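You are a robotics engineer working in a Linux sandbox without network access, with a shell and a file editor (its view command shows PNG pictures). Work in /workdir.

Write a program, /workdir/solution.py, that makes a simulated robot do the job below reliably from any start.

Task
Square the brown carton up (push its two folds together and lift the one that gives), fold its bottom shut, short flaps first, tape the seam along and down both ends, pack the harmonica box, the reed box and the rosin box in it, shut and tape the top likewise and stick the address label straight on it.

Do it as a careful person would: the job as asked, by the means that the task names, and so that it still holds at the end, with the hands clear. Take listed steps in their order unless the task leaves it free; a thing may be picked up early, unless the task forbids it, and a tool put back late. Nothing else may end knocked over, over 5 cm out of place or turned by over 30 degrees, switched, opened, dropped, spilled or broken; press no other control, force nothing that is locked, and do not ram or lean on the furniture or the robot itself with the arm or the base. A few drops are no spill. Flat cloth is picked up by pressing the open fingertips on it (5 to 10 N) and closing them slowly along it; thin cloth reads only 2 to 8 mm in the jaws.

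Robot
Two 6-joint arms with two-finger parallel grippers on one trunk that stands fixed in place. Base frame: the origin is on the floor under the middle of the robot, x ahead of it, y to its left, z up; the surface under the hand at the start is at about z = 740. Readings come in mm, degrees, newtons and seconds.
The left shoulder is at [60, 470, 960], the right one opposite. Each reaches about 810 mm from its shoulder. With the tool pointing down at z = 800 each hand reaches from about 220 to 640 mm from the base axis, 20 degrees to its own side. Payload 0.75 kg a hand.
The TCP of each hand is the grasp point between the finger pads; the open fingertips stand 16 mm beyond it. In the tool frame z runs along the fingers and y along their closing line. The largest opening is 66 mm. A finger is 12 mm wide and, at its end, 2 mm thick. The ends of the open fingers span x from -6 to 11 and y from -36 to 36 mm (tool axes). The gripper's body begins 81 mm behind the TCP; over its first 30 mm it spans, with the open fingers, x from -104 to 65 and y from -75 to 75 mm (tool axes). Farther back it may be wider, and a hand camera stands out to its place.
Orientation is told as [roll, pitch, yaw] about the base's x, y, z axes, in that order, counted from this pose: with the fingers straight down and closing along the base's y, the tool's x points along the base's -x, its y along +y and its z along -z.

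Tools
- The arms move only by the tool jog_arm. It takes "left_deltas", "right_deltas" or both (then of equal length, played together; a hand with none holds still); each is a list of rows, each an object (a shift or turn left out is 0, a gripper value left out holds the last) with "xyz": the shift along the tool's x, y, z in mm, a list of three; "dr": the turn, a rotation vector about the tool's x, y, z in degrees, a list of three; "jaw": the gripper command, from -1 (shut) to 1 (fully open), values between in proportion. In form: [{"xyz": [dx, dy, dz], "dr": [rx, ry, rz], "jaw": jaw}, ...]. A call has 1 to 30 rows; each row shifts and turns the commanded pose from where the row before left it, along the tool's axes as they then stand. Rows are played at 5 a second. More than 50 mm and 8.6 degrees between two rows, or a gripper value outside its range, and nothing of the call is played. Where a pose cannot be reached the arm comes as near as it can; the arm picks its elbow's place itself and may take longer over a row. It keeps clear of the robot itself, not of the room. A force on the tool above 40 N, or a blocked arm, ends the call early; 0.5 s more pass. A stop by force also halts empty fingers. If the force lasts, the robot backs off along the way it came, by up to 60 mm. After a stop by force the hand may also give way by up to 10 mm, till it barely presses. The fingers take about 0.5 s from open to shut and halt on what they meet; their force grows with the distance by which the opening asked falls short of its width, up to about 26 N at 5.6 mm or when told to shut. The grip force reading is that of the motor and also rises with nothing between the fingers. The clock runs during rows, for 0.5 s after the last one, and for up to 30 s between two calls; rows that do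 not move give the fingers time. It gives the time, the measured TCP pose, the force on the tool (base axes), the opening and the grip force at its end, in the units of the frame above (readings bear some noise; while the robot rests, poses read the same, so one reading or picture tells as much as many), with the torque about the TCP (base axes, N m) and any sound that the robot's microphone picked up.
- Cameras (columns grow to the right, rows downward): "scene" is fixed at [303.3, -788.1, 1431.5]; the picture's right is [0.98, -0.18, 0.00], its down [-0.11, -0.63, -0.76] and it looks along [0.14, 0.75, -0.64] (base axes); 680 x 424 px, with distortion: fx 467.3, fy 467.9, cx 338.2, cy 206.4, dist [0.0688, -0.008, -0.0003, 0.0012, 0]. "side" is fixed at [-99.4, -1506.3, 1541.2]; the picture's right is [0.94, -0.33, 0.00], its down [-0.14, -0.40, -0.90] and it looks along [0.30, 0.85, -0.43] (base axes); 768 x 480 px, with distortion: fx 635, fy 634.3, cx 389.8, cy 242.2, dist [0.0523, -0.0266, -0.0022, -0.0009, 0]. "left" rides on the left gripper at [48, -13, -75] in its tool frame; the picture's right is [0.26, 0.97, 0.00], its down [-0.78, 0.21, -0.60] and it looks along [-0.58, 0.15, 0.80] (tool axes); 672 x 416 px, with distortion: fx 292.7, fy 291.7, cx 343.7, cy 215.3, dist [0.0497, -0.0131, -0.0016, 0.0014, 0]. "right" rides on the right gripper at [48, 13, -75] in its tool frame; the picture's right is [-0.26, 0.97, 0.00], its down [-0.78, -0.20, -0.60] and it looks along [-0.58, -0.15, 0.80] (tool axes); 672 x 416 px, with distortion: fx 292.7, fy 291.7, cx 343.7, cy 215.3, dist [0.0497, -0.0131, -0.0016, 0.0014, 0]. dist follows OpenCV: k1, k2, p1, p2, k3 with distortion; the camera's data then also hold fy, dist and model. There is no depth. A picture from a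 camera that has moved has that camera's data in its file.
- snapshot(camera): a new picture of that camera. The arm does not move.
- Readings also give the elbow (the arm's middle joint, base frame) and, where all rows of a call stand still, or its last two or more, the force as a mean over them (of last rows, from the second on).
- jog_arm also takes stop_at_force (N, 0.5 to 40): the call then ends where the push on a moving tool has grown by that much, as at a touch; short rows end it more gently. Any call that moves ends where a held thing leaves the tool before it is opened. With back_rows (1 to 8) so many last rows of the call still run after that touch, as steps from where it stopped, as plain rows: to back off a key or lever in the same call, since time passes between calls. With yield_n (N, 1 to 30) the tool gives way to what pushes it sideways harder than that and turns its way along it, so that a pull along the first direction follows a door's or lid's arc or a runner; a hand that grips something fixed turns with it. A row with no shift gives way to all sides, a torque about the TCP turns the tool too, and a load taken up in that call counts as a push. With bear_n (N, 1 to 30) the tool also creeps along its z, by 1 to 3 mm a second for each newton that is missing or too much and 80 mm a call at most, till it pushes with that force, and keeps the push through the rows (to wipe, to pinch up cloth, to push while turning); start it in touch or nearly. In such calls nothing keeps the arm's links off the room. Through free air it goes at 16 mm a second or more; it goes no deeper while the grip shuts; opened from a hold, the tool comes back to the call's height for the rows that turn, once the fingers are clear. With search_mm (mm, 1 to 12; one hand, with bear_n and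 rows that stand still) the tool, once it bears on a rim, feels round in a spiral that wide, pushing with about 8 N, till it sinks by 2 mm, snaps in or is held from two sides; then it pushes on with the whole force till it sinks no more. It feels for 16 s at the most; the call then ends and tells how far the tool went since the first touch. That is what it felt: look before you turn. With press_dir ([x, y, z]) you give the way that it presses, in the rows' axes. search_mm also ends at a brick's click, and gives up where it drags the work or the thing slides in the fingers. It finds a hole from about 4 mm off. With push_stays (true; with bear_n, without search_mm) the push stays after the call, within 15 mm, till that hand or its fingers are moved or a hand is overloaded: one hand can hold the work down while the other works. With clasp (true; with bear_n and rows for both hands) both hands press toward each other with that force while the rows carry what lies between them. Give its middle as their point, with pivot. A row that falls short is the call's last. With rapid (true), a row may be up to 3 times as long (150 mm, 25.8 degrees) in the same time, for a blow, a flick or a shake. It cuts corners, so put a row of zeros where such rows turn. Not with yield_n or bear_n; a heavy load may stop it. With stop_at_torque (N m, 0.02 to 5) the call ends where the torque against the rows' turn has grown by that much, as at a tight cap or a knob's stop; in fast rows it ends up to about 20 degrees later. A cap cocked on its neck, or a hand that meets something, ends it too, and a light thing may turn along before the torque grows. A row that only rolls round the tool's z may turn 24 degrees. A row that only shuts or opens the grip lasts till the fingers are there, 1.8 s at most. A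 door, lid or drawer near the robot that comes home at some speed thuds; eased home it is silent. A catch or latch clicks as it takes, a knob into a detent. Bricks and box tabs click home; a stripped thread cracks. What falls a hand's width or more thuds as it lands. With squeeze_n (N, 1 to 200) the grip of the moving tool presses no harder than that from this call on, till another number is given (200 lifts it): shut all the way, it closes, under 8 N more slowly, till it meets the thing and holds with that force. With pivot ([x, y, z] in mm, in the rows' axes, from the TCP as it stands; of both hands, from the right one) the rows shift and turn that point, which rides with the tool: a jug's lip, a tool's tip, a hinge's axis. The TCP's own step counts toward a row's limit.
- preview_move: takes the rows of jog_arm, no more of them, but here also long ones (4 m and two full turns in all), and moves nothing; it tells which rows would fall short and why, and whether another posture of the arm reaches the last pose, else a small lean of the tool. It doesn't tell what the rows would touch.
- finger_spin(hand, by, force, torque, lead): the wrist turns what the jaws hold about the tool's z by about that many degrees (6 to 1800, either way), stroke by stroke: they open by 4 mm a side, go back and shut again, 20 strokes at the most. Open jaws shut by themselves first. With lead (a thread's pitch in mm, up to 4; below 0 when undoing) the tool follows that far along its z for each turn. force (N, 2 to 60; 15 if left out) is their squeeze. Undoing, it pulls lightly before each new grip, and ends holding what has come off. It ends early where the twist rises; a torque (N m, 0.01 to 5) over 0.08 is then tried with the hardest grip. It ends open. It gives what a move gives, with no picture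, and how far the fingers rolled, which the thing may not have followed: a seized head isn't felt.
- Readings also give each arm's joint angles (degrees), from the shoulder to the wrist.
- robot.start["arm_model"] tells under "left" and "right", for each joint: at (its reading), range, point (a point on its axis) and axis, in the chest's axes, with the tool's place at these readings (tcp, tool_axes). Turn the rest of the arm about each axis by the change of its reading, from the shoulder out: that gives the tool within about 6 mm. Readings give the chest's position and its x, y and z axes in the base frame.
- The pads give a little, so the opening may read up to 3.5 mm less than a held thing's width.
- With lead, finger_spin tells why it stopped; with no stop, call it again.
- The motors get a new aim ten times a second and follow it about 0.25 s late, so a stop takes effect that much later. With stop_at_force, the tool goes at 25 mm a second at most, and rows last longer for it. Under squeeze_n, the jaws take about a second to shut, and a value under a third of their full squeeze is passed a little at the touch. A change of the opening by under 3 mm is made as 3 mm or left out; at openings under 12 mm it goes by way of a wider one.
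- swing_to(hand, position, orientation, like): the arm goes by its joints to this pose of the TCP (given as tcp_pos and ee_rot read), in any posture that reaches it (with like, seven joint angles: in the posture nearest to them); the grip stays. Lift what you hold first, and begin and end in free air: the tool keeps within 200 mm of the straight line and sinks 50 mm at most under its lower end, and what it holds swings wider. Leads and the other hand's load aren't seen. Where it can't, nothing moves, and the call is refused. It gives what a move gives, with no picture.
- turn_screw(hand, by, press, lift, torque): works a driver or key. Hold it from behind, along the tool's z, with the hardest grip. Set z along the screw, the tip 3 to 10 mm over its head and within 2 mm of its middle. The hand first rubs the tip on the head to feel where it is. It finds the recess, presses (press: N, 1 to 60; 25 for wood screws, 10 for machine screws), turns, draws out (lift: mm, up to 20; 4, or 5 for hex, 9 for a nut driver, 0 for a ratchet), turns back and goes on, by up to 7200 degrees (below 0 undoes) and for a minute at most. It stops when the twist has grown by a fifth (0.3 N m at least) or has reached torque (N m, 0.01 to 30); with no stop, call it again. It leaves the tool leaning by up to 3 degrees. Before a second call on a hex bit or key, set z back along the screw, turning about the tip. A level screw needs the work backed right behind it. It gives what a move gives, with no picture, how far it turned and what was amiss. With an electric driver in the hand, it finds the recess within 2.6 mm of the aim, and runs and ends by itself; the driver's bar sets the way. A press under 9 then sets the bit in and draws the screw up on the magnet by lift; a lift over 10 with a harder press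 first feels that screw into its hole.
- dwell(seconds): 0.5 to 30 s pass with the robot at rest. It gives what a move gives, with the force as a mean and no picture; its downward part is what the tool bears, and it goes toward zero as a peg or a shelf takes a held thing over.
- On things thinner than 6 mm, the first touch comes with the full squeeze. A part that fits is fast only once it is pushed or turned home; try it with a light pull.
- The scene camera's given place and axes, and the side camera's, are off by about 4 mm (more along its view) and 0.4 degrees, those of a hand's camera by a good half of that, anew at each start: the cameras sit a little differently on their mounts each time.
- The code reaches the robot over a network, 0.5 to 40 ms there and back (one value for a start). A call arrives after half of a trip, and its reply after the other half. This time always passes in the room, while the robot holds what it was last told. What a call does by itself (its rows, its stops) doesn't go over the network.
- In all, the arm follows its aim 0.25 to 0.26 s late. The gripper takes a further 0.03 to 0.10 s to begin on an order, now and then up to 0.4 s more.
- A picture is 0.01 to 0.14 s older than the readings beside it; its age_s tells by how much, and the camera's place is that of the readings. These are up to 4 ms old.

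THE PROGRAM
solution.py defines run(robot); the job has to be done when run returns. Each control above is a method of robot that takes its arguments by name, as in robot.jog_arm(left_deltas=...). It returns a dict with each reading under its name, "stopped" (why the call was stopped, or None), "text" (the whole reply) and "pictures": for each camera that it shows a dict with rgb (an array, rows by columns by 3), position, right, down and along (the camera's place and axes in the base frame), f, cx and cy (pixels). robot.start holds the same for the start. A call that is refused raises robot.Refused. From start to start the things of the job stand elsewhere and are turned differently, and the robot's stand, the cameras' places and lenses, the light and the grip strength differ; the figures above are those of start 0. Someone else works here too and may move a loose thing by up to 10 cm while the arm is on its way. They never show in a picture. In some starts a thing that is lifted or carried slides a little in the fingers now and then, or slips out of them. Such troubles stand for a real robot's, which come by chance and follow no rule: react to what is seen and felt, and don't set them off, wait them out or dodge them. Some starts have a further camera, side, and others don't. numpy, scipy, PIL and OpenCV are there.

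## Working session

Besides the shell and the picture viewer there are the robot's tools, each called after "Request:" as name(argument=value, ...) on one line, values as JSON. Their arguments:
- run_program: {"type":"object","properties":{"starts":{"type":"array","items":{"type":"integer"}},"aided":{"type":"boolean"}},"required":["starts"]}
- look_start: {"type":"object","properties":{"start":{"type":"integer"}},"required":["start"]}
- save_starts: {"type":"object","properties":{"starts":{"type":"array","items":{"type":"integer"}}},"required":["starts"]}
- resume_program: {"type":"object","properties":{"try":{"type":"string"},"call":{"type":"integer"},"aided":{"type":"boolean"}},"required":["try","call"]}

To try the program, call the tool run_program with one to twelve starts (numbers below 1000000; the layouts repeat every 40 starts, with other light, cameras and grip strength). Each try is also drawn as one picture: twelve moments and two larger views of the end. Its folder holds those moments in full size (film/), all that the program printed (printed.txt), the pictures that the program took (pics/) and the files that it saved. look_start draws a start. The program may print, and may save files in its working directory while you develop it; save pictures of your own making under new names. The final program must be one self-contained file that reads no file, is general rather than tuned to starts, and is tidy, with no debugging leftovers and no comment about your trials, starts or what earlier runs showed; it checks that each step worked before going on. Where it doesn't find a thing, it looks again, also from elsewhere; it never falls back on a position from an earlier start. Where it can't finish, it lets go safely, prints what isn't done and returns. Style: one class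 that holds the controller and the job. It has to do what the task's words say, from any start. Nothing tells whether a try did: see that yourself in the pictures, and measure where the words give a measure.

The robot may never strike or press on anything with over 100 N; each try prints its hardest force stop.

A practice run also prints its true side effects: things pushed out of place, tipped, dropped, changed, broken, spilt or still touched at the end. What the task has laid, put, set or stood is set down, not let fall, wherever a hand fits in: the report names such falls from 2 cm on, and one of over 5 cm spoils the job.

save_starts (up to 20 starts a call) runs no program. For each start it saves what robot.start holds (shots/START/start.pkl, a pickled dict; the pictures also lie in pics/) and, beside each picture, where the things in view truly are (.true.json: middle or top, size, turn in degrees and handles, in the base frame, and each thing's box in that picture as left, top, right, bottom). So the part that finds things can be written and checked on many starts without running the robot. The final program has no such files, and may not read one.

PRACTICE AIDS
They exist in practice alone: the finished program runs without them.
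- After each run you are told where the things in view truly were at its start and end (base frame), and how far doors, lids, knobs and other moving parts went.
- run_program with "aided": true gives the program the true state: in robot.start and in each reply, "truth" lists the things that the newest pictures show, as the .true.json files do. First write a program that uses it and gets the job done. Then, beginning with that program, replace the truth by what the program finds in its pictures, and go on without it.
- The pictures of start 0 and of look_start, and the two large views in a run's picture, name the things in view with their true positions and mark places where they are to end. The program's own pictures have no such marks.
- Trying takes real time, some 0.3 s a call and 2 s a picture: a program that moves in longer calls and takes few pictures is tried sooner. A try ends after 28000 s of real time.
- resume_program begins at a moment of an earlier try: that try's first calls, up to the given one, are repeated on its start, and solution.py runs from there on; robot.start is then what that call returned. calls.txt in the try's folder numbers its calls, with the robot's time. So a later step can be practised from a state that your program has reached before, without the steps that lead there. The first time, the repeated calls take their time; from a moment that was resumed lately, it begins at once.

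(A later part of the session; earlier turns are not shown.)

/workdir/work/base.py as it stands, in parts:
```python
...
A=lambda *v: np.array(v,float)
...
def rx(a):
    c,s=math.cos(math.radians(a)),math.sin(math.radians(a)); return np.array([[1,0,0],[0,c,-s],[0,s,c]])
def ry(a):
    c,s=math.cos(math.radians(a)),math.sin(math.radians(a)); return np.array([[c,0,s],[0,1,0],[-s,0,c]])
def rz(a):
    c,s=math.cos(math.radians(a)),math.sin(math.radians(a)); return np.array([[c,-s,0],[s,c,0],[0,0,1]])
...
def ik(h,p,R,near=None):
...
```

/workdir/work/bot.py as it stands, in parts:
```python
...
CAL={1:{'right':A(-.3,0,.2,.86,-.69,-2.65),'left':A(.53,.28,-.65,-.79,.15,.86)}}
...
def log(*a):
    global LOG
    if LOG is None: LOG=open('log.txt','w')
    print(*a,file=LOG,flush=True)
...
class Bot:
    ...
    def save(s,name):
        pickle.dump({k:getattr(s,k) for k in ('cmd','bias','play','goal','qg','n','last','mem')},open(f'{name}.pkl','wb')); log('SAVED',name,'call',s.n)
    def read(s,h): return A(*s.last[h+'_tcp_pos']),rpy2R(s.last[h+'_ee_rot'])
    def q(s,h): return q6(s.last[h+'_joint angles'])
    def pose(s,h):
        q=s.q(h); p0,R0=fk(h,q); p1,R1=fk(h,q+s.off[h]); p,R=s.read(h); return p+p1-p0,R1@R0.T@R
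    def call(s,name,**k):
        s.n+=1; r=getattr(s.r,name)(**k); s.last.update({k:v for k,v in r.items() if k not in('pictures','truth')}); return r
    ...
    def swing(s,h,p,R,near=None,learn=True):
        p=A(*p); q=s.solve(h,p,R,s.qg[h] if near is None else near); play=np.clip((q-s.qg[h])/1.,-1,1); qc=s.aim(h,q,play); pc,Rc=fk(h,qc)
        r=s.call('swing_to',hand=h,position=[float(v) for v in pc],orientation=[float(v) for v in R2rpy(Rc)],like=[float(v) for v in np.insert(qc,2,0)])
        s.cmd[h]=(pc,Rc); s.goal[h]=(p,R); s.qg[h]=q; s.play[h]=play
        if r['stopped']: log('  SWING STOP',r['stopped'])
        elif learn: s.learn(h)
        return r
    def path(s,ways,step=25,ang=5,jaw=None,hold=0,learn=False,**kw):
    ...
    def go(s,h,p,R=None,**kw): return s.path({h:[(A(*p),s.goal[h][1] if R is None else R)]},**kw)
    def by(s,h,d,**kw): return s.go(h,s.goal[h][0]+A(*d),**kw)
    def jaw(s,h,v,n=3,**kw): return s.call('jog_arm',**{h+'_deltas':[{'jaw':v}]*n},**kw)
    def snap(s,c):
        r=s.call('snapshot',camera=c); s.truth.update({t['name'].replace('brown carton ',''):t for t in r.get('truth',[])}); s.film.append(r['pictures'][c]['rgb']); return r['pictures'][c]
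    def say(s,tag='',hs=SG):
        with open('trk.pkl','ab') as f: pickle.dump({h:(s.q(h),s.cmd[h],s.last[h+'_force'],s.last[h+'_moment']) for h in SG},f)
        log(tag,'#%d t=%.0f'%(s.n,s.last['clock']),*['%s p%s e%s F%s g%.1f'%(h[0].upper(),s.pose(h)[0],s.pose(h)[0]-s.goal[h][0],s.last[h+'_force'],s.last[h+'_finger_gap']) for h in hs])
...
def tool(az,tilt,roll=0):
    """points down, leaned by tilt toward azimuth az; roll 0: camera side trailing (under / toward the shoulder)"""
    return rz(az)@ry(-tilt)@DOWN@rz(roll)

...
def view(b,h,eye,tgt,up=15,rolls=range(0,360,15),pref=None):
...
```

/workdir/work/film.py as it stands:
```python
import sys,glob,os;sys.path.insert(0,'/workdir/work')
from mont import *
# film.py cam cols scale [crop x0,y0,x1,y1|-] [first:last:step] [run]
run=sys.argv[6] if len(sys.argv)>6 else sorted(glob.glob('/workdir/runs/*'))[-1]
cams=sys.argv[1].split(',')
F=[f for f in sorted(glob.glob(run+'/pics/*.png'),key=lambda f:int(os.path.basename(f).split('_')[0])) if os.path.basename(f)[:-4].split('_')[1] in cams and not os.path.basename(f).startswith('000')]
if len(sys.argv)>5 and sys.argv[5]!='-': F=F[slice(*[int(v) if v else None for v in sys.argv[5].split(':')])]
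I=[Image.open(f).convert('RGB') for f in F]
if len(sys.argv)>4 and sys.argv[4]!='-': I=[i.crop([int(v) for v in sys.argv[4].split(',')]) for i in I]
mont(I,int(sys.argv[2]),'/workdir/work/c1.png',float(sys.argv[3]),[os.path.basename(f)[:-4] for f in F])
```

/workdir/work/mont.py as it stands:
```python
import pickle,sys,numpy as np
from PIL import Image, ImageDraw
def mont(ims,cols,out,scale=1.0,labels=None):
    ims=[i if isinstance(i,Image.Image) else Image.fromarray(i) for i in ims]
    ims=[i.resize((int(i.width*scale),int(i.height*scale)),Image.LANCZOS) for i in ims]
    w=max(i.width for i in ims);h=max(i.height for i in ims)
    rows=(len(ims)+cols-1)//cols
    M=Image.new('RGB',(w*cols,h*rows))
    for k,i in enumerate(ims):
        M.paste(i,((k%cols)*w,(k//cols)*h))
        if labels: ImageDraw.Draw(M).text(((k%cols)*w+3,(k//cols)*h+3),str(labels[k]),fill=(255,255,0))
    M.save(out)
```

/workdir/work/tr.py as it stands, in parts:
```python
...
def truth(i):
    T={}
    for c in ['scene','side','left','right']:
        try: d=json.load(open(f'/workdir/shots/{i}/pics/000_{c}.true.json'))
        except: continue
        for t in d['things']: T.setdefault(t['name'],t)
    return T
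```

View /workdir/work/m1.png

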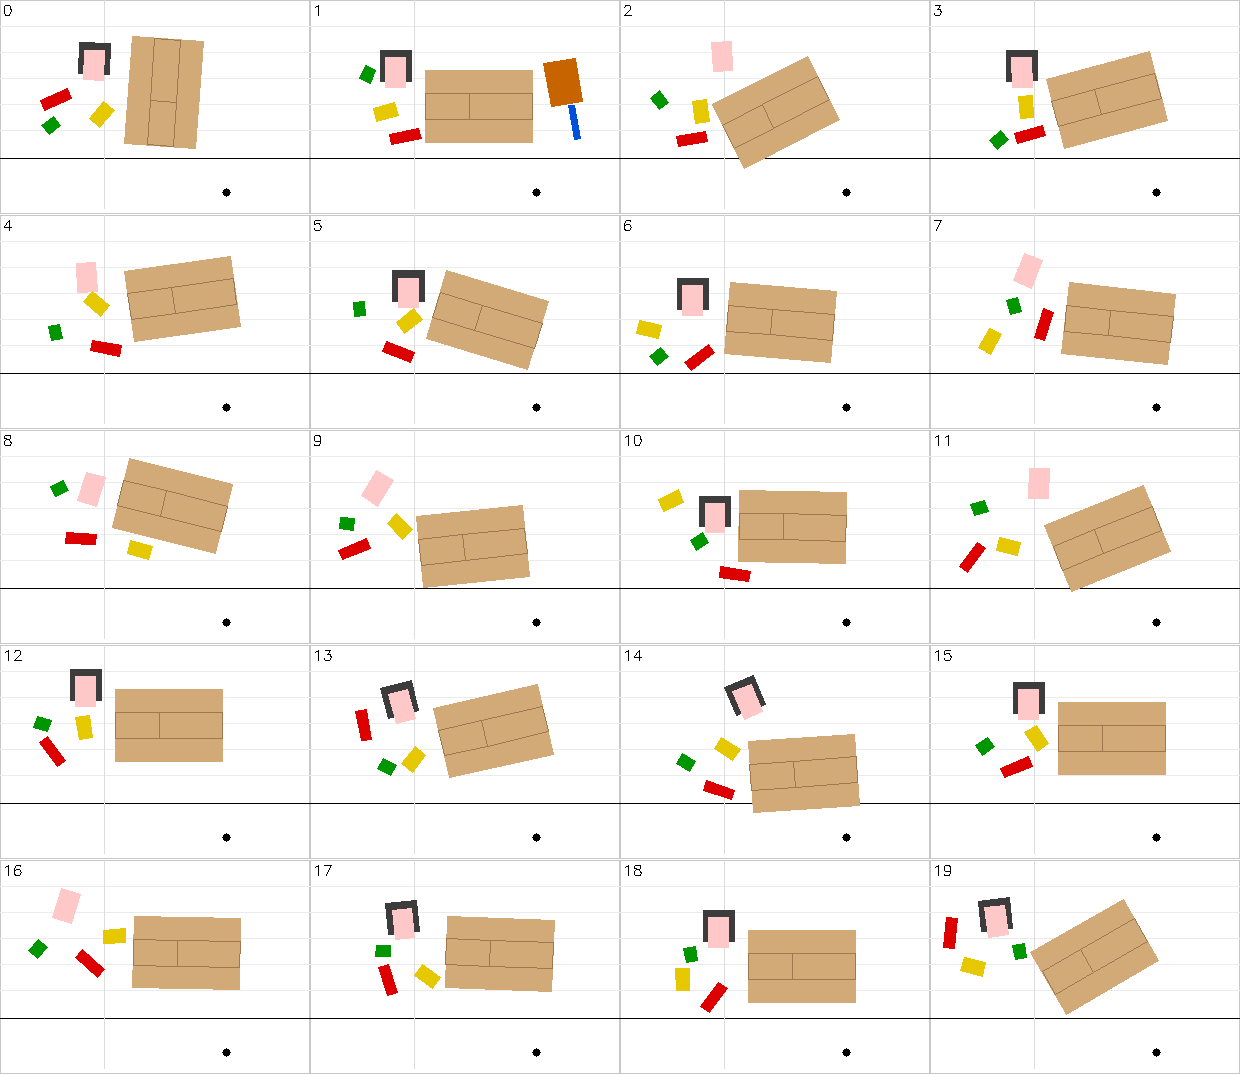

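View /workdir/work/m2.png

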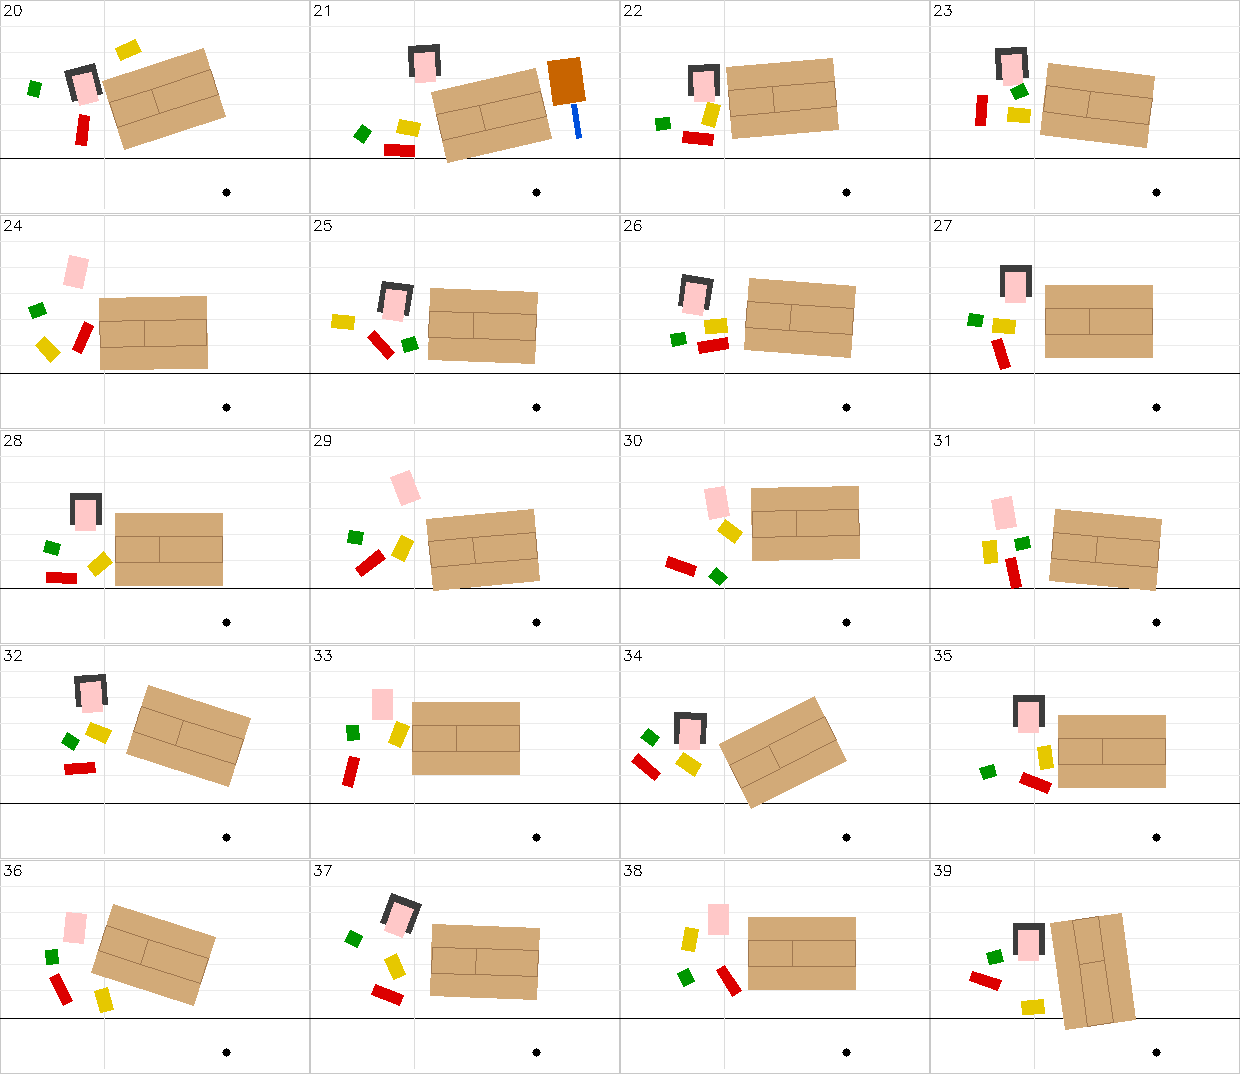

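```bash
cd /workdir; python3 - <<'E'
import re
s=open('work/bot.py').read()
# after a stop that resets the command, resync the goal from the command (keeps the bias consistent)
old="s.cmd[h]=s.read(h) if 'now the measured' in r['stopped'] else best[1:]; s.goal[h]=s.pose(h); s.qg[h]=s.q(h)+s.off[h]; s.play[h]=st[h][k][2]"
assert old in s
open('work/bot.py','w').write(s)
E
cat > solution.py <<'E'
import sys; sys.path.insert(0,'/workdir/work')
from bot import *
def gun(b,tag):
    b.truth={}; b.snap('side'); b.snap('scene'); b.say(tag,['right']); log('    ',b.truth.get('blue tape gun'))
def run(robot):
    b=Bot(robot,CAL[1])
    G=rz(10); g0=A(414,-586,0)
    p=g0+G@A(-48,-16.5,764); R=tool(190,0)
    b.swing('right',p+A(0,0,120),R); b.go('right',p+A(0,0,40),learn=True); b.snap('right'); b.go('right',p,step=10,learn=True); b.go('right',p)
    gun(b,'at'); b.snap('right')
    b.save('g0')
    r=b.jaw('right',-1,6); log(r['text']); b.snap('right')
    b.by('right',(0,0,20),step=5); gun(b,'up20'); b.snap('right')
    b.by('right',(0,0,60),step=10); gun(b,'up80'); b.snap('right')
    r=b.call('dwell',seconds=5); log(r['text']); gun(b,'dwell'); b.snap('right')
    b.save('g1')
E
```

```text
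(no output)
```

Request:
run_program(starts=[1], aided=true)

```text
start 1: the program ran to its end; ended at 17 s after 22 calls; force stops 0; side effects: post gun is still touched; picture: runs/017_start1/film.png
truly, at the start (base frame, mm): brown carton middle [390.0, -165.0, 742.0], turned -90.0 degrees; harmonica box middle [274.0, 33.0, 755.0], turned 102.0 degrees; brown carton inside top [345.0, -165.0, 828.0], turned -90.0 degrees; reed box middle [369.0, 109.0, 753.0], turned -75.0 degrees; rosin box middle [513.0, 178.0, 754.0], turned 156.0 degrees; address label middle [520.0, 70.0, 815.0], turned -90.0 degrees; brown carton back wall middle [390.0, -335.0, 752.0], turned to 178.0 degrees (shut 90.0, open 0.0); brown carton back top flap middle [484.0, -335.0, 752.0], turned to 0.0 degrees (shut 90.0, open 0.0); brown carton front top flap middle [484.0, -165.0, 742.0], turned to 0.0 degrees (shut 90.0, open 0.0); brown carton left wall middle [390.0, -130.0, 749.0], turned to 2.0 degrees (shut 90.0, open 0.0); brown carton left top flap middle [480.0, -130.0, 749.0], turned to 0.0 degrees (shut 90.0, open 0.0); brown carton back bottom flap middle [296.0, -335.0, 752.0], turned to 0.0 degrees (shut 90.0, open 0.0); brown carton front bottom flap middle [296.0, -165.0, 742.0], turned to 0.0 degrees (shut 90.0, open 0.0); brown carton left bottom flap middle [300.0, -130.0, 749.0], turned to 0.0 degrees (shut 90.0, open 0.0); label feeder middle [546.0, 70.0, 777.0], turned -90.0 degrees; blue tape gun middle [414.0, -586.0, 769.0], turned 10.0 degrees
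truly, at the end (base frame, mm): brown carton middle [390.0, -165.0, 742.0], turned -90.0 degrees; harmonica box middle [274.0, 33.0, 755.0], turned 102.0 degrees; brown carton inside top [345.0, -165.0, 828.0], turned -90.0 degrees; reed box middle [369.0, 109.0, 753.0], turned -75.0 degrees; rosin box middle [513.0, 178.0, 754.0], turned 156.0 degrees; address label middle [520.0, 70.0, 815.0], turned -90.0 degrees; blue tape gun middle [417.0, -586.0, 827.0], turned 10.0 degrees; brown carton right wall middle [390.0, -370.0, 745.0], turned to 2.0 degrees (shut 90.0, open 0.0); brown carton right bottom flap middle [300.0, -370.0, 745.0], turned to -0.0 degrees (shut 90.0, open 0.0); brown carton back wall middle [390.0, -335.0, 752.0], turned to 178.0 degrees (shut 90.0, open 0.0); brown carton back bottom flap middle [296.0, -335.0, 752.0], turned to 0.0 degrees (shut 90.0, open 0.0); brown carton back top flap middle [484.0, -335.0, 752.0], turned to 0.0 degrees (shut 90.0, open 0.0); label feeder middle [546.0, 70.0, 777.0], turned -90.0 degrees; brown carton left bottom flap middle [300.0, -130.0, 749.0], turned to 0.0 degrees (shut 90.0, open 0.0); brown carton left wall middle [390.0, -130.0, 749.0], turned to 2.0 degrees (shut 90.0, open 0.0); brown carton left top flap middle [480.0, -130.0, 749.0], turned to 0.0 degrees (shut 90.0, open 0.0)
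truly, parts that move: brown carton back wall turns from 90 (shut) to 0 (open) degrees: 178 at the start, 178 to 178 on the way, 178 at the end; brown carton back top flap turns from 90 (shut) to 0 (open) degrees: 0 at the start, 0 to 0 on the way, 0 at the end; brown carton front top flap turns from 90 (shut) to 0 (open) degrees: 0 at the start, 0 to 0 on the way, 0 at the end; brown carton left wall turns from 90 (shut) to 0 (open) degrees: 2 at the start, 2 to 2 on the way, 2 at the end; brown carton left top flap turns from 90 (shut) to 0 (open) degrees: 0 at the start, 0 to 0 on the way, 0 at the end; brown carton back bottom flap turns from 90 (shut) to 0 (open) degrees: 0 at the start, 0 to 0 on the way, 0 at the end; brown carton front bottom flap turns from 90 (shut) to 0 (open) degrees: 0 at the start, 0 to 0 on the way, 0 at the end; brown carton left bottom flap turns from 90 (shut) to 0 (open) degrees: 0 at the start, 0 to 0 on the way, 0 at the end
```

```bash
cd /workdir; work/lg; python3 work/film.py right,side 3 0.6 - 
```

```text
at #7 t=6 R p[ 369.4 -610.8  763.1] e[-0.2 -0.2 -0.9] F[1.3, -0.2, 2.5] g65.9
     {'name': 'blue tape gun', 'centre': [414.0, -586.0, 769.0], 'size': [307.0, 125.0, 58.0], 'yaw': 10.0, 'tilt': 0, 'foot_top_z': [740.0, 798.0], 'handles': [[325.0, -619.0, 769.0]]}
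SAVED g0 call 8
clock: 7.9
left_tcp_pos: [328.9, 128.4, 1008.6]
left_ee_rot: [1.0, 0.9, -0.2]
left_force: [-1.9, 1.8, 0.1]
left_mean force: [-1.73, 1.8, -0.63]
left_moment: [-0.02, -0.05, 0.04]
left_finger_gap: 65.9
left_grasp_force: 0.0
left_joint angles: [51.7, 16.1, 0.0, 78.4, 0.1, 86.9, 51.5]
left_elbow: [147.0, 359.9, 1231.9]
right_tcp_pos: [367.0, -610.0, 762.8]
right_ee_rot: [0.0, -1.1, -171.9]
right_force: [-0.8, -0.8, 3.5]
right_mean force: [-0.83, 0.5, 3.07]
right_moment: [0.32, -0.06, 0.1]
right_finger_gap: 21.6
right_grasp_force: 33.0
right_joint angles: [-24.2, 23.4, 0.0, 122.9, -0.9, 34.6, 148.5]
right_elbow: [218.0, -541.0, 1212.0]
right joints allow a turn about the tool's z of: [20.0, -320.0]
chest position: [-0.1, 0.1, 960.2]
chest axes: [[1.0, 0.0, 0.0001], [0.0, 1.0, -0.0001], [-0.0001, 0.0001, 1.0]]
up20 #13 t=9 R p[ 364.7 -608.6  779.1] e[-4.9  2.  -4.9] F[-0.3, -0.2, -7.9] g21.6
     {'name': 'blue tape gun', 'centre': [412.0, -583.0, 782.0], 'size': [307.0, 125.0, 58.0], 'yaw': 10.0, 'tilt': 5, 'foot_top_z': [739.0, 825.0], 'handles': [[323.0, -616.0, 790.0]]}
up80 #17 t=11 R p[ 368.  -610.2  839.9] e[-1.6  0.3 -4.1] F[0.7, 0.2, -9.4] g21.8
     {'name': 'blue tape gun', 'centre': [416.0, -585.0, 826.0], 'size': [307.0, 125.0, 58.0], 'yaw': 10.0, 'tilt': 24, 'foot_top_z': [737.0, 915.0], 'handles': [[335.0, -617.0, 864.0]]}
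clock: 16.9
left_tcp_pos: [329.1, 128.3, 1008.7]
left_ee_rot: [1.0, 0.9, -0.2]
left_force: [-0.8, 1.2, -0.6]
left_mean force: [-1.26, 1.08, -0.51]
left_moment: [-0.02, -0.03, 0.04]
left_finger_gap: 65.9
left_grasp_force: 0.1
left_joint angles: [51.7, 16.1, 0.0, 78.3, 0.1, 86.9, 51.5]
left_elbow: [147.0, 359.9, 1231.9]
right_tcp_pos: [368.1, -610.9, 842.9]
right_ee_rot: [0.0, -1.4, -171.8]
right_force: [-0.3, -0.4, -7.7]
right_mean force: [0.25, -0.16, -7.72]
right_moment: [-0.12, 0.19, 0.02]
right_finger_gap: 21.6
right_grasp_force: 32.9
right_joint angles: [-24.2, 11.6, 0.0, 120.1, -0.9, 49.4, 148.2]
right_elbow: [168.0, -519.0, 1241.9]
chest position: [-0.1, -0.1, 960.2]
chest axes: [[1.0, 0.0, 0.0], [0.0, 1.0, 0.0001], [0.0, -0.0001, 1.0]]
dwell #21 t=17 R p[ 369.2 -610.9  842.1] e[-0.4 -0.3 -1.9] F[-0.3, -0.4, -7.7] g21.6
     {'name': 'blue tape gun', 'centre': [417.0, -586.0, 827.0], 'size': [307.0, 125.0, 58.0], 'yaw': 10.0, 'tilt': 25, 'foot_top_z': [736.0, 918.0], 'handles': [[336.0, -617.0, 866.0]]}
SAVED g1 call 22
```

View /workdir/work/c1.png

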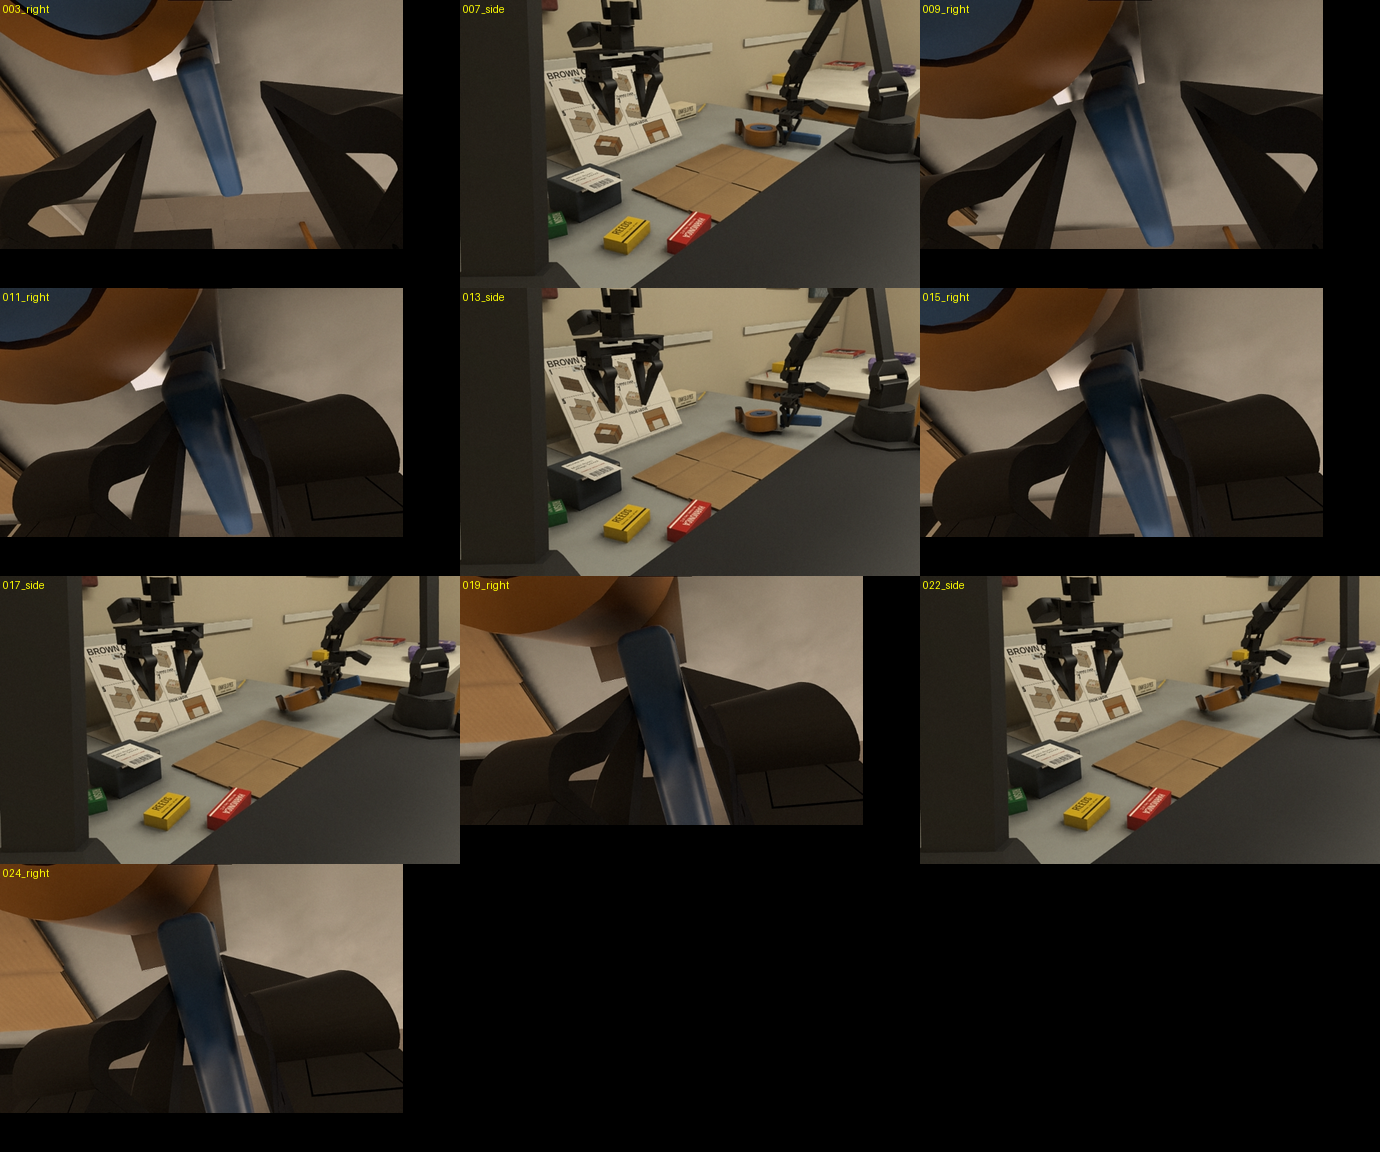

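```bash
cd /workdir
cat > solution.py <<'E'
import sys; sys.path.insert(0,'/workdir/work')
from bot import *
def gun(b,tag,cams=('side','scene')):
    b.truth={}
    for c in cams: b.snap(c)
    b.say(tag,['right']); t=b.truth.get('blue tape gun',{}); p,R=b.pose('right')
    if t: log('    ',t['centre'],t['yaw'],t['tilt'],'in tool: c',R.T@(A(*t['centre'])-p),'h',R.T@(A(*t['handles'][0])-p), 'M',b.last['right_moment'])
def run(robot):
    b=Bot(robot,CAL[1])
    G=rz(10); g0=A(414,-586,0)
    p=g0+G@A(-38,-16.5,766); R=tool(10,33)
    b.swing('right',p+A(0,0,120),R); b.go('right',p+A(0,0,40),learn=True); b.go('right',p+A(0,0,8),step=10,learn=True); b.go('right',p)
    gun(b,'at'); b.snap('right')
    r=b.jaw('right',-1,6); b.snap('right')
    b.by('right',(0,0,20),step=5); gun(b,'up20'); 
    b.by('right',(0,0,80),step=10); gun(b,'up100'); b.snap('right')
    r=b.call('dwell',seconds=10); gun(b,'dwell'); b.snap('right')
    b.save('g1')
E
```

```text
(no output)
```

Request:
run_program(starts=[1], aided=true)

```text
start 1: the program ran to its end; ended at 23 s after 20 calls; force stops 0; side effects: post gun is still touched; picture: runs/018_start1/film.png
truly, at the start (base frame, mm): brown carton middle [390.0, -165.0, 742.0], turned -90.0 degrees; harmonica box middle [274.0, 33.0, 755.0], turned 102.0 degrees; brown carton inside top [345.0, -165.0, 828.0], turned -90.0 degrees; reed box middle [369.0, 109.0, 753.0], turned -75.0 degrees; rosin box middle [513.0, 178.0, 754.0], turned 156.0 degrees; address label middle [520.0, 70.0, 815.0], turned -90.0 degrees; brown carton back wall middle [390.0, -335.0, 752.0], turned to 178.0 degrees (shut 90.0, open 0.0); brown carton back top flap middle [484.0, -335.0, 752.0], turned to 0.0 degrees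 (shut 90.0, open 0.0); brown carton front top flap middle [484.0, -165.0, 742.0], turned to 0.0 degrees (shut 90.0, open 0.0); brown carton left wall middle [390.0, -130.0, 749.0], turned to 2.0 degrees (shut 90.0, open 0.0); brown carton left top flap middle [480.0, -130.0, 749.0], turned to 0.0 degrees (shut 90.0, open 0.0); brown carton back bottom flap middle [296.0, -335.0, 752.0], turned to 0.0 degrees (shut 90.0, open 0.0); brown carton front bottom flap middle [296.0, -165.0, 742.0], turned to 0.0 degrees (shut 90.0, open 0.0); brown carton left bottom flap middle [300.0, -130.0, 749.0], turned to 0.0 degrees (shut 90.0, open 0.0); label feeder middle [546.0, 70.0, 777.0], turned -90.0 degrees; blue tape gun middle [414.0, -586.0, 769.0], turned 10.0 degrees
truly, at the end (base frame, mm): brown carton middle [390.0, -165.0, 742.0], turned -90.0 degrees; harmonica box middle [274.0, 33.0, 755.0], turned 102.0 degrees; brown carton inside top [345.0, -165.0, 828.0], turned -90.0 degrees; reed box middle [369.0, 109.0, 753.0], turned -75.0 degrees; rosin box middle [513.0, 178.0, 754.0], turned 156.0 degrees; address label middle [520.0, 70.0, 815.0], turned -90.0 degrees; blue tape gun middle [414.0, -586.0, 863.0], turned 10.0 degrees; brown carton right wall middle [390.0, -370.0, 745.0], turned to 2.0 degrees (shut 90.0, open 0.0); brown carton right top flap middle [480.0, -370.0, 745.0], turned to -0.0 degrees (shut 90.0, open 0.0); brown carton back wall middle [390.0, -335.0, 752.0], turned to 178.0 degrees (shut 90.0, open 0.0); brown carton back bottom flap middle [296.0, -335.0, 752.0], turned to 0.0 degrees (shut 90.0, open 0.0); brown carton back top flap middle [484.0, -335.0, 752.0], turned to 0.0 degrees (shut 90.0, open 0.0); label feeder middle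 [546.0, 70.0, 777.0], turned -90.0 degrees; brown carton left bottom flap middle [300.0, -130.0, 749.0], turned to 0.0 degrees (shut 90.0, open 0.0); brown carton left wall middle [390.0, -130.0, 749.0], turned to 2.0 degrees (shut 90.0, open 0.0); brown carton left top flap middle [480.0, -130.0, 749.0], turned to 0.0 degrees (shut 90.0, open 0.0)
truly, parts that move: brown carton back wall turns from 90 (shut) to 0 (open) degrees: 178 at the start, 178 to 178 on the way, 178 at the end; brown carton back top flap turns from 90 (shut) to 0 (open) degrees: 0 at the start, 0 to 0 on the way, 0 at the end; brown carton front top flap turns from 90 (shut) to 0 (open) degrees: 0 at the start, 0 to 0 on the way, 0 at the end; brown carton left wall turns from 90 (shut) to 0 (open) degrees: 2 at the start, 2 to 2 on the way, 2 at the end; brown carton left top flap turns from 90 (shut) to 0 (open) degrees: 0 at the start, 0 to 0 on the way, 0 at the end; brown carton back bottom flap turns from 90 (shut) to 0 (open) degrees: 0 at the start, 0 to 0 on the way, 0 at the end; brown carton front bottom flap turns from 90 (shut) to 0 (open) degrees: 0 at the start, 0 to 0 on the way, 0 at the end; brown carton left bottom flap turns from 90 (shut) to 0 (open) degrees: 0 at the start, 0 to 0 on the way, 0 at the end
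```

```bash
cd /workdir; work/lg; python3 work/film.py right,side 3 0.6 - 
```

```text
at #6 t=6 R p[ 377.9 -607.4  765.8] e[-1.5  1.4 -0.2] F[-2.2, 2.1, 4.0] g65.9
     [414.0, -586.0, 769.0] 10.0 0 in tool: c [-34.6  14.8  18.8] h [ 43.7  -2.1 -32.1] M [-0.04, 0.12, -0.03]
up20 #12 t=10 R p[ 376.4 -607.6  782.8] e[-3.   1.3 -3.2] F[4.4, -3.1, -10.0] g21.8
     [412.0, -585.0, 784.0] 10.0 3 in tool: c [-33.4  16.1  20.1] h [ 42.5  -1.  -34.6] M [-0.07, 0.18, 0.08]
up100 #15 t=12 R p[ 376.7 -607.7  860.9] e[-2.7  1.2 -5.1] F[0.1, 0.7, -10.3] g21.8
     [413.0, -585.0, 862.0] 10.0 4 in tool: c [-34.   15.9  20.5] h [ 41.   -0.8 -35.6] M [-0.2, 0.21, -0.07]
dwell #19 t=22 R p[ 378.1 -609.4  863.3] e[-1.3 -0.5 -2.7] F[1.5, -0.5, -7.9] g21.8
     [414.0, -586.0, 863.0] 10.0 6 in tool: c [-33.   16.7  21.5] h [ 39.6  -1.3 -36.9] M [-0.19, 0.21, -0.01]
SAVED g1 call 20
```

View /workdir/work/c1.png

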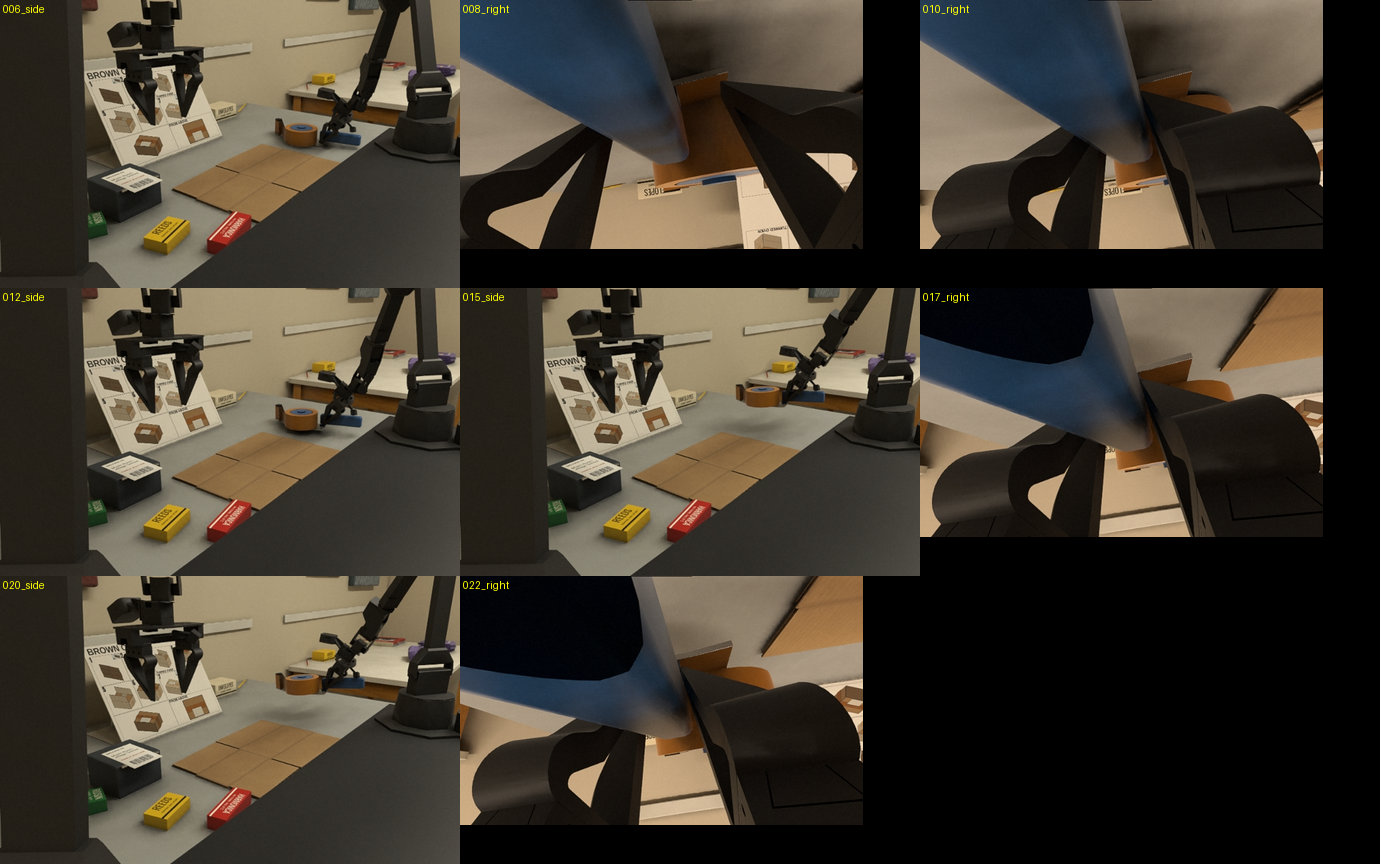

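```bash
cd /workdir
cat > work/gunx.py <<'E'
from bot import *
ROLLER=A(141.5,-49.5,0)
def gunpose(roller,az,th):
    """az: direction of X_t (opposite to travel)"""
    Rg=rz(az)@ry(th)@rx(90); return A(*roller)-Rg@ROLLER,Rg
def toolfor(b,roller,az,th):
    c,Rg=gunpose(roller,az,th); ct,Rt=b.mem['gun']; R=Rg@Rt.T; return c-R@ct,R
def gun(b,tag,cams=('side','scene')):
    b.truth={}
    for c in cams: b.snap(c)
    b.say(tag,['right']); t=b.truth.get('blue tape gun',{}); p,R=b.pose('right')
    if t: log('    ',t['centre'],t['yaw'],t['tilt'],'in tool: c',R.T@(A(*t['centre'])-p),'h',R.T@(A(*t['handles'][0])-p), 'M',b.last['right_moment'],'gf',b.last['right_grasp_force'])
    c=b.truth.get('brown carton',{}); log('     carton',c.get('centre'),c.get('yaw'),c.get('tilt'),' '.join('%s=%d'%(''.join(w[0] for w in k.split()),t['now']) for k,t in sorted(b.truth.items()) if 'now' in t and t['now']))
    for k,t in b.truth.items():
        if 'tape' in k and 'gun' not in k: log('     ',t)
E
cat > solution.py <<'E'
import sys; sys.path.insert(0,'/workdir/work')
from gunx import *
def run(robot):
    b=Bot(robot,CAL[1],'/workdir/runs/018_start1/g1.pkl'); C=('side','scene','left')
    p,R=b.pose('right'); b.mem['gun']=(A(-33,16.7,21.5),R.T@rz(10)@ry(6))
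    view(b,'left',(470,-40,860),(390,-400,770),pref=(0,0,-1))
    b.by('right',(0,0,100))
    p,R=toolfor(b,(390,-420,820),-90,45); log(ik('right',p,R))
    b.swing('right',p,R); gun(b,'pose',C)
    b.go('right',*toolfor(b,(390,-420,785),-90,45),learn=True); b.go('right',*toolfor(b,(390,-420,780),-90,45)); gun(b,'near',C)
    b.save('g2')
    for z in (772,766,762,758):
        b.go('right',*toolfor(b,(390,-420,z),-90,45),step=3); gun(b,'z%d'%z,C)
    for y in (-400,-370,-340):
        r=b.go('right',*toolfor(b,(390,y,758),-90,45),step=5); gun(b,'y%d'%y,C); log([l for l in r['text'].split('\n') if 'sound' in l or 'hear' in l])
    b.save('g3')
E
```

```text
(no output)
```

Request:
resume_program(try="018_start1", call=20, aided=true)

```text
start 1: the program ran to its end; ended at 43 s after 40 calls; force stops 0; side effects: post gun is still touched; picture: runs/019_start1/film.png
truly, at the start (base frame, mm): brown carton middle [390.0, -165.0, 742.0], turned -90.0 degrees; harmonica box middle [274.0, 33.0, 755.0], turned 102.0 degrees; brown carton inside top [345.0, -165.0, 828.0], turned -90.0 degrees; reed box middle [369.0, 109.0, 753.0], turned -75.0 degrees; rosin box middle [513.0, 178.0, 754.0], turned 156.0 degrees; address label middle [520.0, 70.0, 815.0], turned -90.0 degrees; brown carton back wall middle [390.0, -335.0, 752.0], turned to 178.0 degrees (shut 90.0, open 0.0); brown carton back top flap middle [484.0, -335.0, 752.0], turned to 0.0 degrees (shut 90.0, open 0.0); brown carton front top flap middle [484.0, -165.0, 742.0], turned to 0.0 degrees (shut 90.0, open 0.0); brown carton left wall middle [390.0, -130.0, 749.0], turned to 2.0 degrees (shut 90.0, open 0.0); brown carton left top flap middle [480.0, -130.0, 749.0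], turned to 0.0 degrees (shut 90.0, open 0.0); brown carton back bottom flap middle [296.0, -335.0, 752.0], turned to 0.0 degrees (shut 90.0, open 0.0); brown carton front bottom flap middle [296.0, -165.0, 742.0], turned to 0.0 degrees (shut 90.0, open 0.0); brown carton left bottom flap middle [300.0, -130.0, 749.0], turned to 0.0 degrees (shut 90.0, open 0.0); label feeder middle [546.0, 70.0, 777.0], turned -90.0 degrees; blue tape gun middle [414.0, -586.0, 769.0], turned 10.0 degrees
truly, at the end (base frame, mm): brown carton middle [390.0, -165.0, 746.0], turned -90.0 degrees; harmonica box middle [274.0, 33.0, 755.0], turned 102.0 degrees; brown carton inside top [345.0, -168.0, 833.0], turned -90.0 degrees; reed box middle [369.0, 109.0, 753.0], turned -75.0 degrees; rosin box middle [513.0, 178.0, 754.0], turned 156.0 degrees; address label middle [520.0, 70.0, 815.0], turned -90.0 degrees; blue tape gun middle [390.0, -278.0, 898.0], turned -89.0 degrees; brown carton left top flap middle [480.0, -130.0, 754.0], turned to 0.0 degrees (shut 90.0, open 0.0); brown carton left wall middle [390.0, -130.0, 754.0], turned to 2.0 degrees (shut 90.0, open 0.0); brown carton front top flap middle [484.0, -165.0, 746.0], turned to -0.0 degrees (shut 90.0, open 0.0); brown carton left bottom flap middle [300.0, -130.0, 754.0], turned to 0.0 degrees (shut 90.0, open 0.0); brown carton front bottom flap middle [296.0, -165.0, 746.0], turned to -0.0 degrees (shut 90.0, open 0.0); brown carton back wall middle [390.0, -335.0, 750.0], turned to 178.0 degrees (shut 90.0, open 0.0); brown carton back top flap middle [484.0, -335.0, 750.0], turned to 0.0 degrees (shut 90.0, open 0.0); brown carton back bottom flap middle [296.0, -335.0, 750.0], turned to 0.0 degrees (shut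 90.0, open 0.0); label feeder middle [546.0, 70.0, 777.0], turned -90.0 degrees
truly, parts that move: brown carton back wall turns from 90 (shut) to 0 (open) degrees: 178 at the start, 178 to 178 on the way, 178 at the end; brown carton back top flap turns from 90 (shut) to 0 (open) degrees: 0 at the start, 0 to 0 on the way, 0 at the end; brown carton front top flap turns from 90 (shut) to 0 (open) degrees: 0 at the start, 0 to 0 on the way, -0 at the end; brown carton left wall turns from 90 (shut) to 0 (open) degrees: 2 at the start, 2 to 2 on the way, 2 at the end; brown carton left top flap turns from 90 (shut) to 0 (open) degrees: 0 at the start, 0 to 0 on the way, 0 at the end; brown carton back bottom flap turns from 90 (shut) to 0 (open) degrees: 0 at the start, 0 to 0 on the way, 0 at the end; brown carton front bottom flap turns from 90 (shut) to 0 (open) degrees: 0 at the start, 0 to 0 on the way, -0 at the end; brown carton left bottom flap turns from 90 (shut) to 0 (open) degrees: 0 at the start, 0 to 0 on the way, 0 at the end
```

```bash
cd /workdir; work/lg; python3 work/film.py scene 3 0.65 - 
```

```text
[array([  53.9,    3. ,  128.2,  -73.7,   68.5, -105.4]), array([ 53.9,   3. , 128.2, 106.3, -68.5,  74.6])]
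pose #27 t=31 R p[ 394.3 -315.   965.5] e[ 0.5  0.4 -5.4] F[3.8, 3.4, -5.2] g21.8
     [389.0, -356.0, 950.0] -91.0 90 in tool: c [-34.3  17.8  21.4] h [ 39.    0.7 -37.7] M [0.21, 0.04, -0.14] gf 33.2
     carton [390.0, -165.0, 742.0] -90.0 0 bw=178 lw=2 rw=2
near #32 t=33 R p[ 392.1 -316.8  929.7] e[-1.8 -1.4 -1.2] F[-0.8, -1.8, -1.5] g21.8
     [388.0, -358.0, 914.0] -90.0 90 in tool: c [-33.9  18.   22.1] h [ 38.3  -0.2 -37.2] M [0.32, 0.18, 0.1] gf 33.1
     carton [390.0, -165.0, 742.0] -90.0 0 bw=178 lw=2 rw=2
SAVED g2 call 32
z772 #36 t=34 R p[ 393.2 -316.3  923.7] e[-0.6 -0.9  0.8] F[0.3, 0.3, -0.5] g21.8
     [388.0, -357.0, 908.0] -90.0 91 in tool: c [-34.2  17.8  21. ] h [ 38.5   0.7 -37.5] M [0.18, 0.01, -0.08] gf 33.1
     carton [390.0, -165.0, 742.0] -90.0 0 bw=178 lw=2 rw=2
z766 #40 t=35 R p[ 393.5 -315.7  917.5] e[-0.4 -0.3  0.6] F[0.5, 0.3, -0.8] g21.8
     [389.0, -357.0, 901.0] -90.0 91 in tool: c [-34.6  17.6  22.2] h [ 38.1  -0.1 -37.5] M [0.11, 0.0, -0.16] gf 33.1
     carton [390.0, -165.0, 742.0] -90.0 0 bw=178 lw=2 rw=2
z762 #44 t=36 R p[ 393.5 -316.2  913.3] e[-0.4 -0.8  0.4] F[0.8, 1.1, -0.6] g21.8
     [389.0, -357.0, 897.0] -90.0 91 in tool: c [-34.2  17.4  21.9] h [ 38.    0.4 -37.3] M [0.11, 0.0, -0.11] gf 33.2
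     carton [390.0, -165.0, 745.0] -90.0 2 bw=178 lw=2 rw=2
z758 #48 t=37 R p[ 394.4 -315.5  911.5] e[ 0.5 -0.1  2.6] F[0.3, 0.7, 2.6] g21.8
     [390.0, -356.0, 896.0] -89.0 91 in tool: c [-33.9  17.4  21.2] h [ 38.4   0.5 -36.8] M [-0.23, 0.12, -0.16] gf 32.4
     carton [390.0, -165.0, 746.0] -90.0 2 bw=178 lw=2 rw=2
y-400 #52 t=39 R p[ 394.7 -297.2  911.8] e[ 0.9 -1.8  2.9] F[-1.9, -4.8, -0.5] g21.8
     [390.0, -338.0, 896.0] -89.0 91 in tool: c [-34.5  17.3  21.1] h [ 38.5  -0.2 -37.3] M [0.03, 0.04, 0.12] gf 33.1
     carton [390.0, -165.0, 746.0] -90.0 2 bw=178 lw=2 rw=2
[]
y-370 #56 t=41 R p[ 394.6 -267.8  912.2] e[ 0.7 -2.4  3.3] F[-2.9, -6.3, 1.2] g21.8
     [390.0, -309.0, 897.0] -89.0 91 in tool: c [-34.3  17.8  21.3] h [ 38.7   0.9 -37.3] M [-0.2, 0.04, 0.1] gf 32.4
     carton [390.0, -165.0, 746.0] -90.0 2 bw=178 lw=2 rw=2
[]
y-340 #60 t=42 R p[ 394.4 -236.8  913.1] e[ 0.6 -1.4  4.2] F[-2.0, -5.4, 1.3] g21.8
     [390.0, -278.0, 898.0] -89.0 91 in tool: c [-34.3  17.8  21.4] h [ 38.8  -0.3 -37.3] M [-0.24, 0.07, 0.08] gf 32.6
     carton [390.0, -165.0, 746.0] -90.0 2 bw=178 lw=2 rw=2
[]
SAVED g3 call 60
```

View /workdir/work/c1.png

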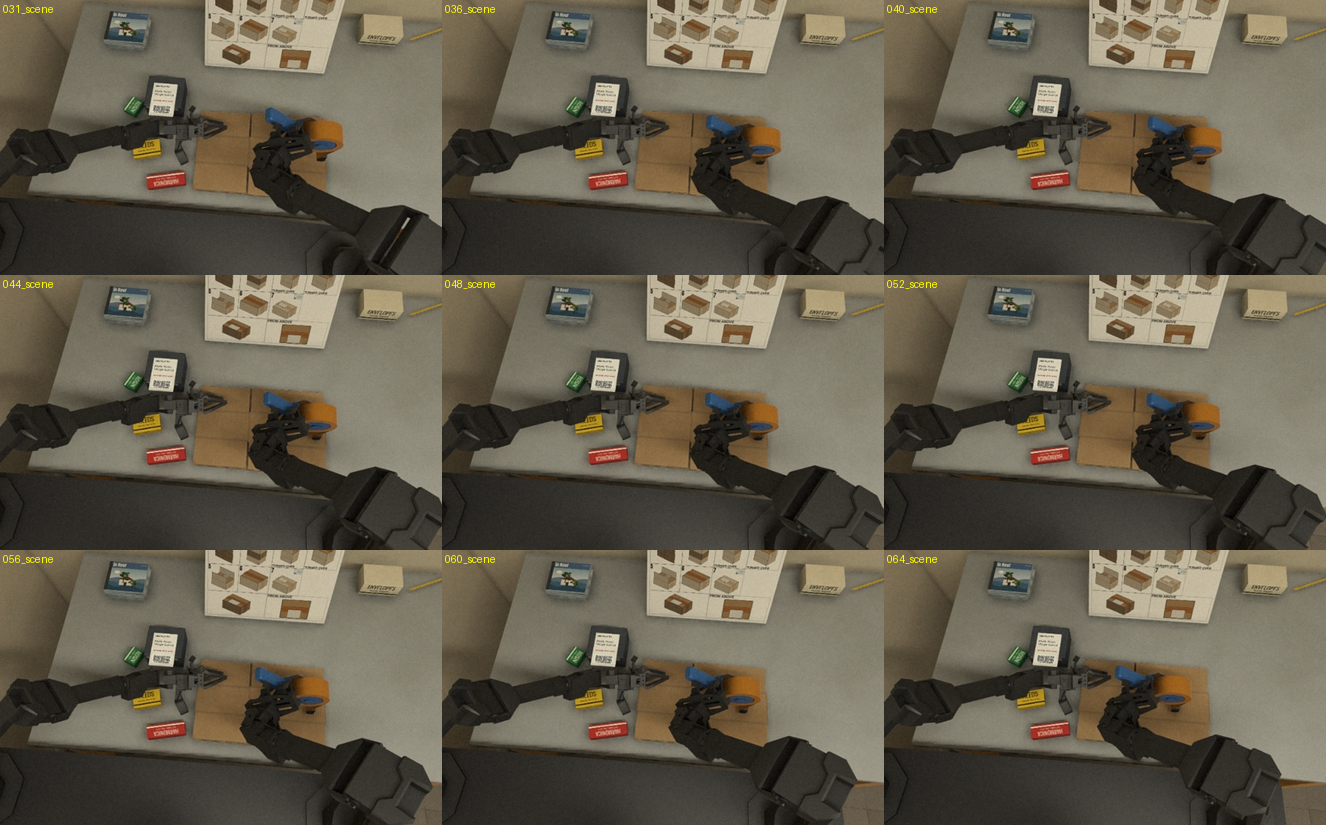

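```bash
cd /workdir; python3 - <<'E'
import sys,glob; sys.path.insert(0,'work')
from mont import *
F=sorted(glob.glob('runs/019_start1/pics/*_left.png')); S=sorted(glob.glob('runs/019_start1/pics/*_side.png')); print(F)
I=[Image.open(F[-7]).crop((200,0,500,240)),Image.open(F[-1]).crop((200,0,500,240)),Image.open(S[-4]).crop((350,130,650,370)),Image.open(S[-1]).crop((350,130,650,370))]
mont(I,2,'work/c1.png',2)
E
```

```text
['runs/019_start1/pics/026_left.png', 'runs/019_start1/pics/032_left.png', 'runs/019_start1/pics/037_left.png', 'runs/019_start1/pics/041_left.png', 'runs/019_start1/pics/045_left.png', 'runs/019_start1/pics/049_left.png', 'runs/019_start1/pics/053_left.png', 'runs/019_start1/pics/057_left.png', 'runs/019_start1/pics/061_left.png', 'runs/019_start1/pics/065_left.png']
```

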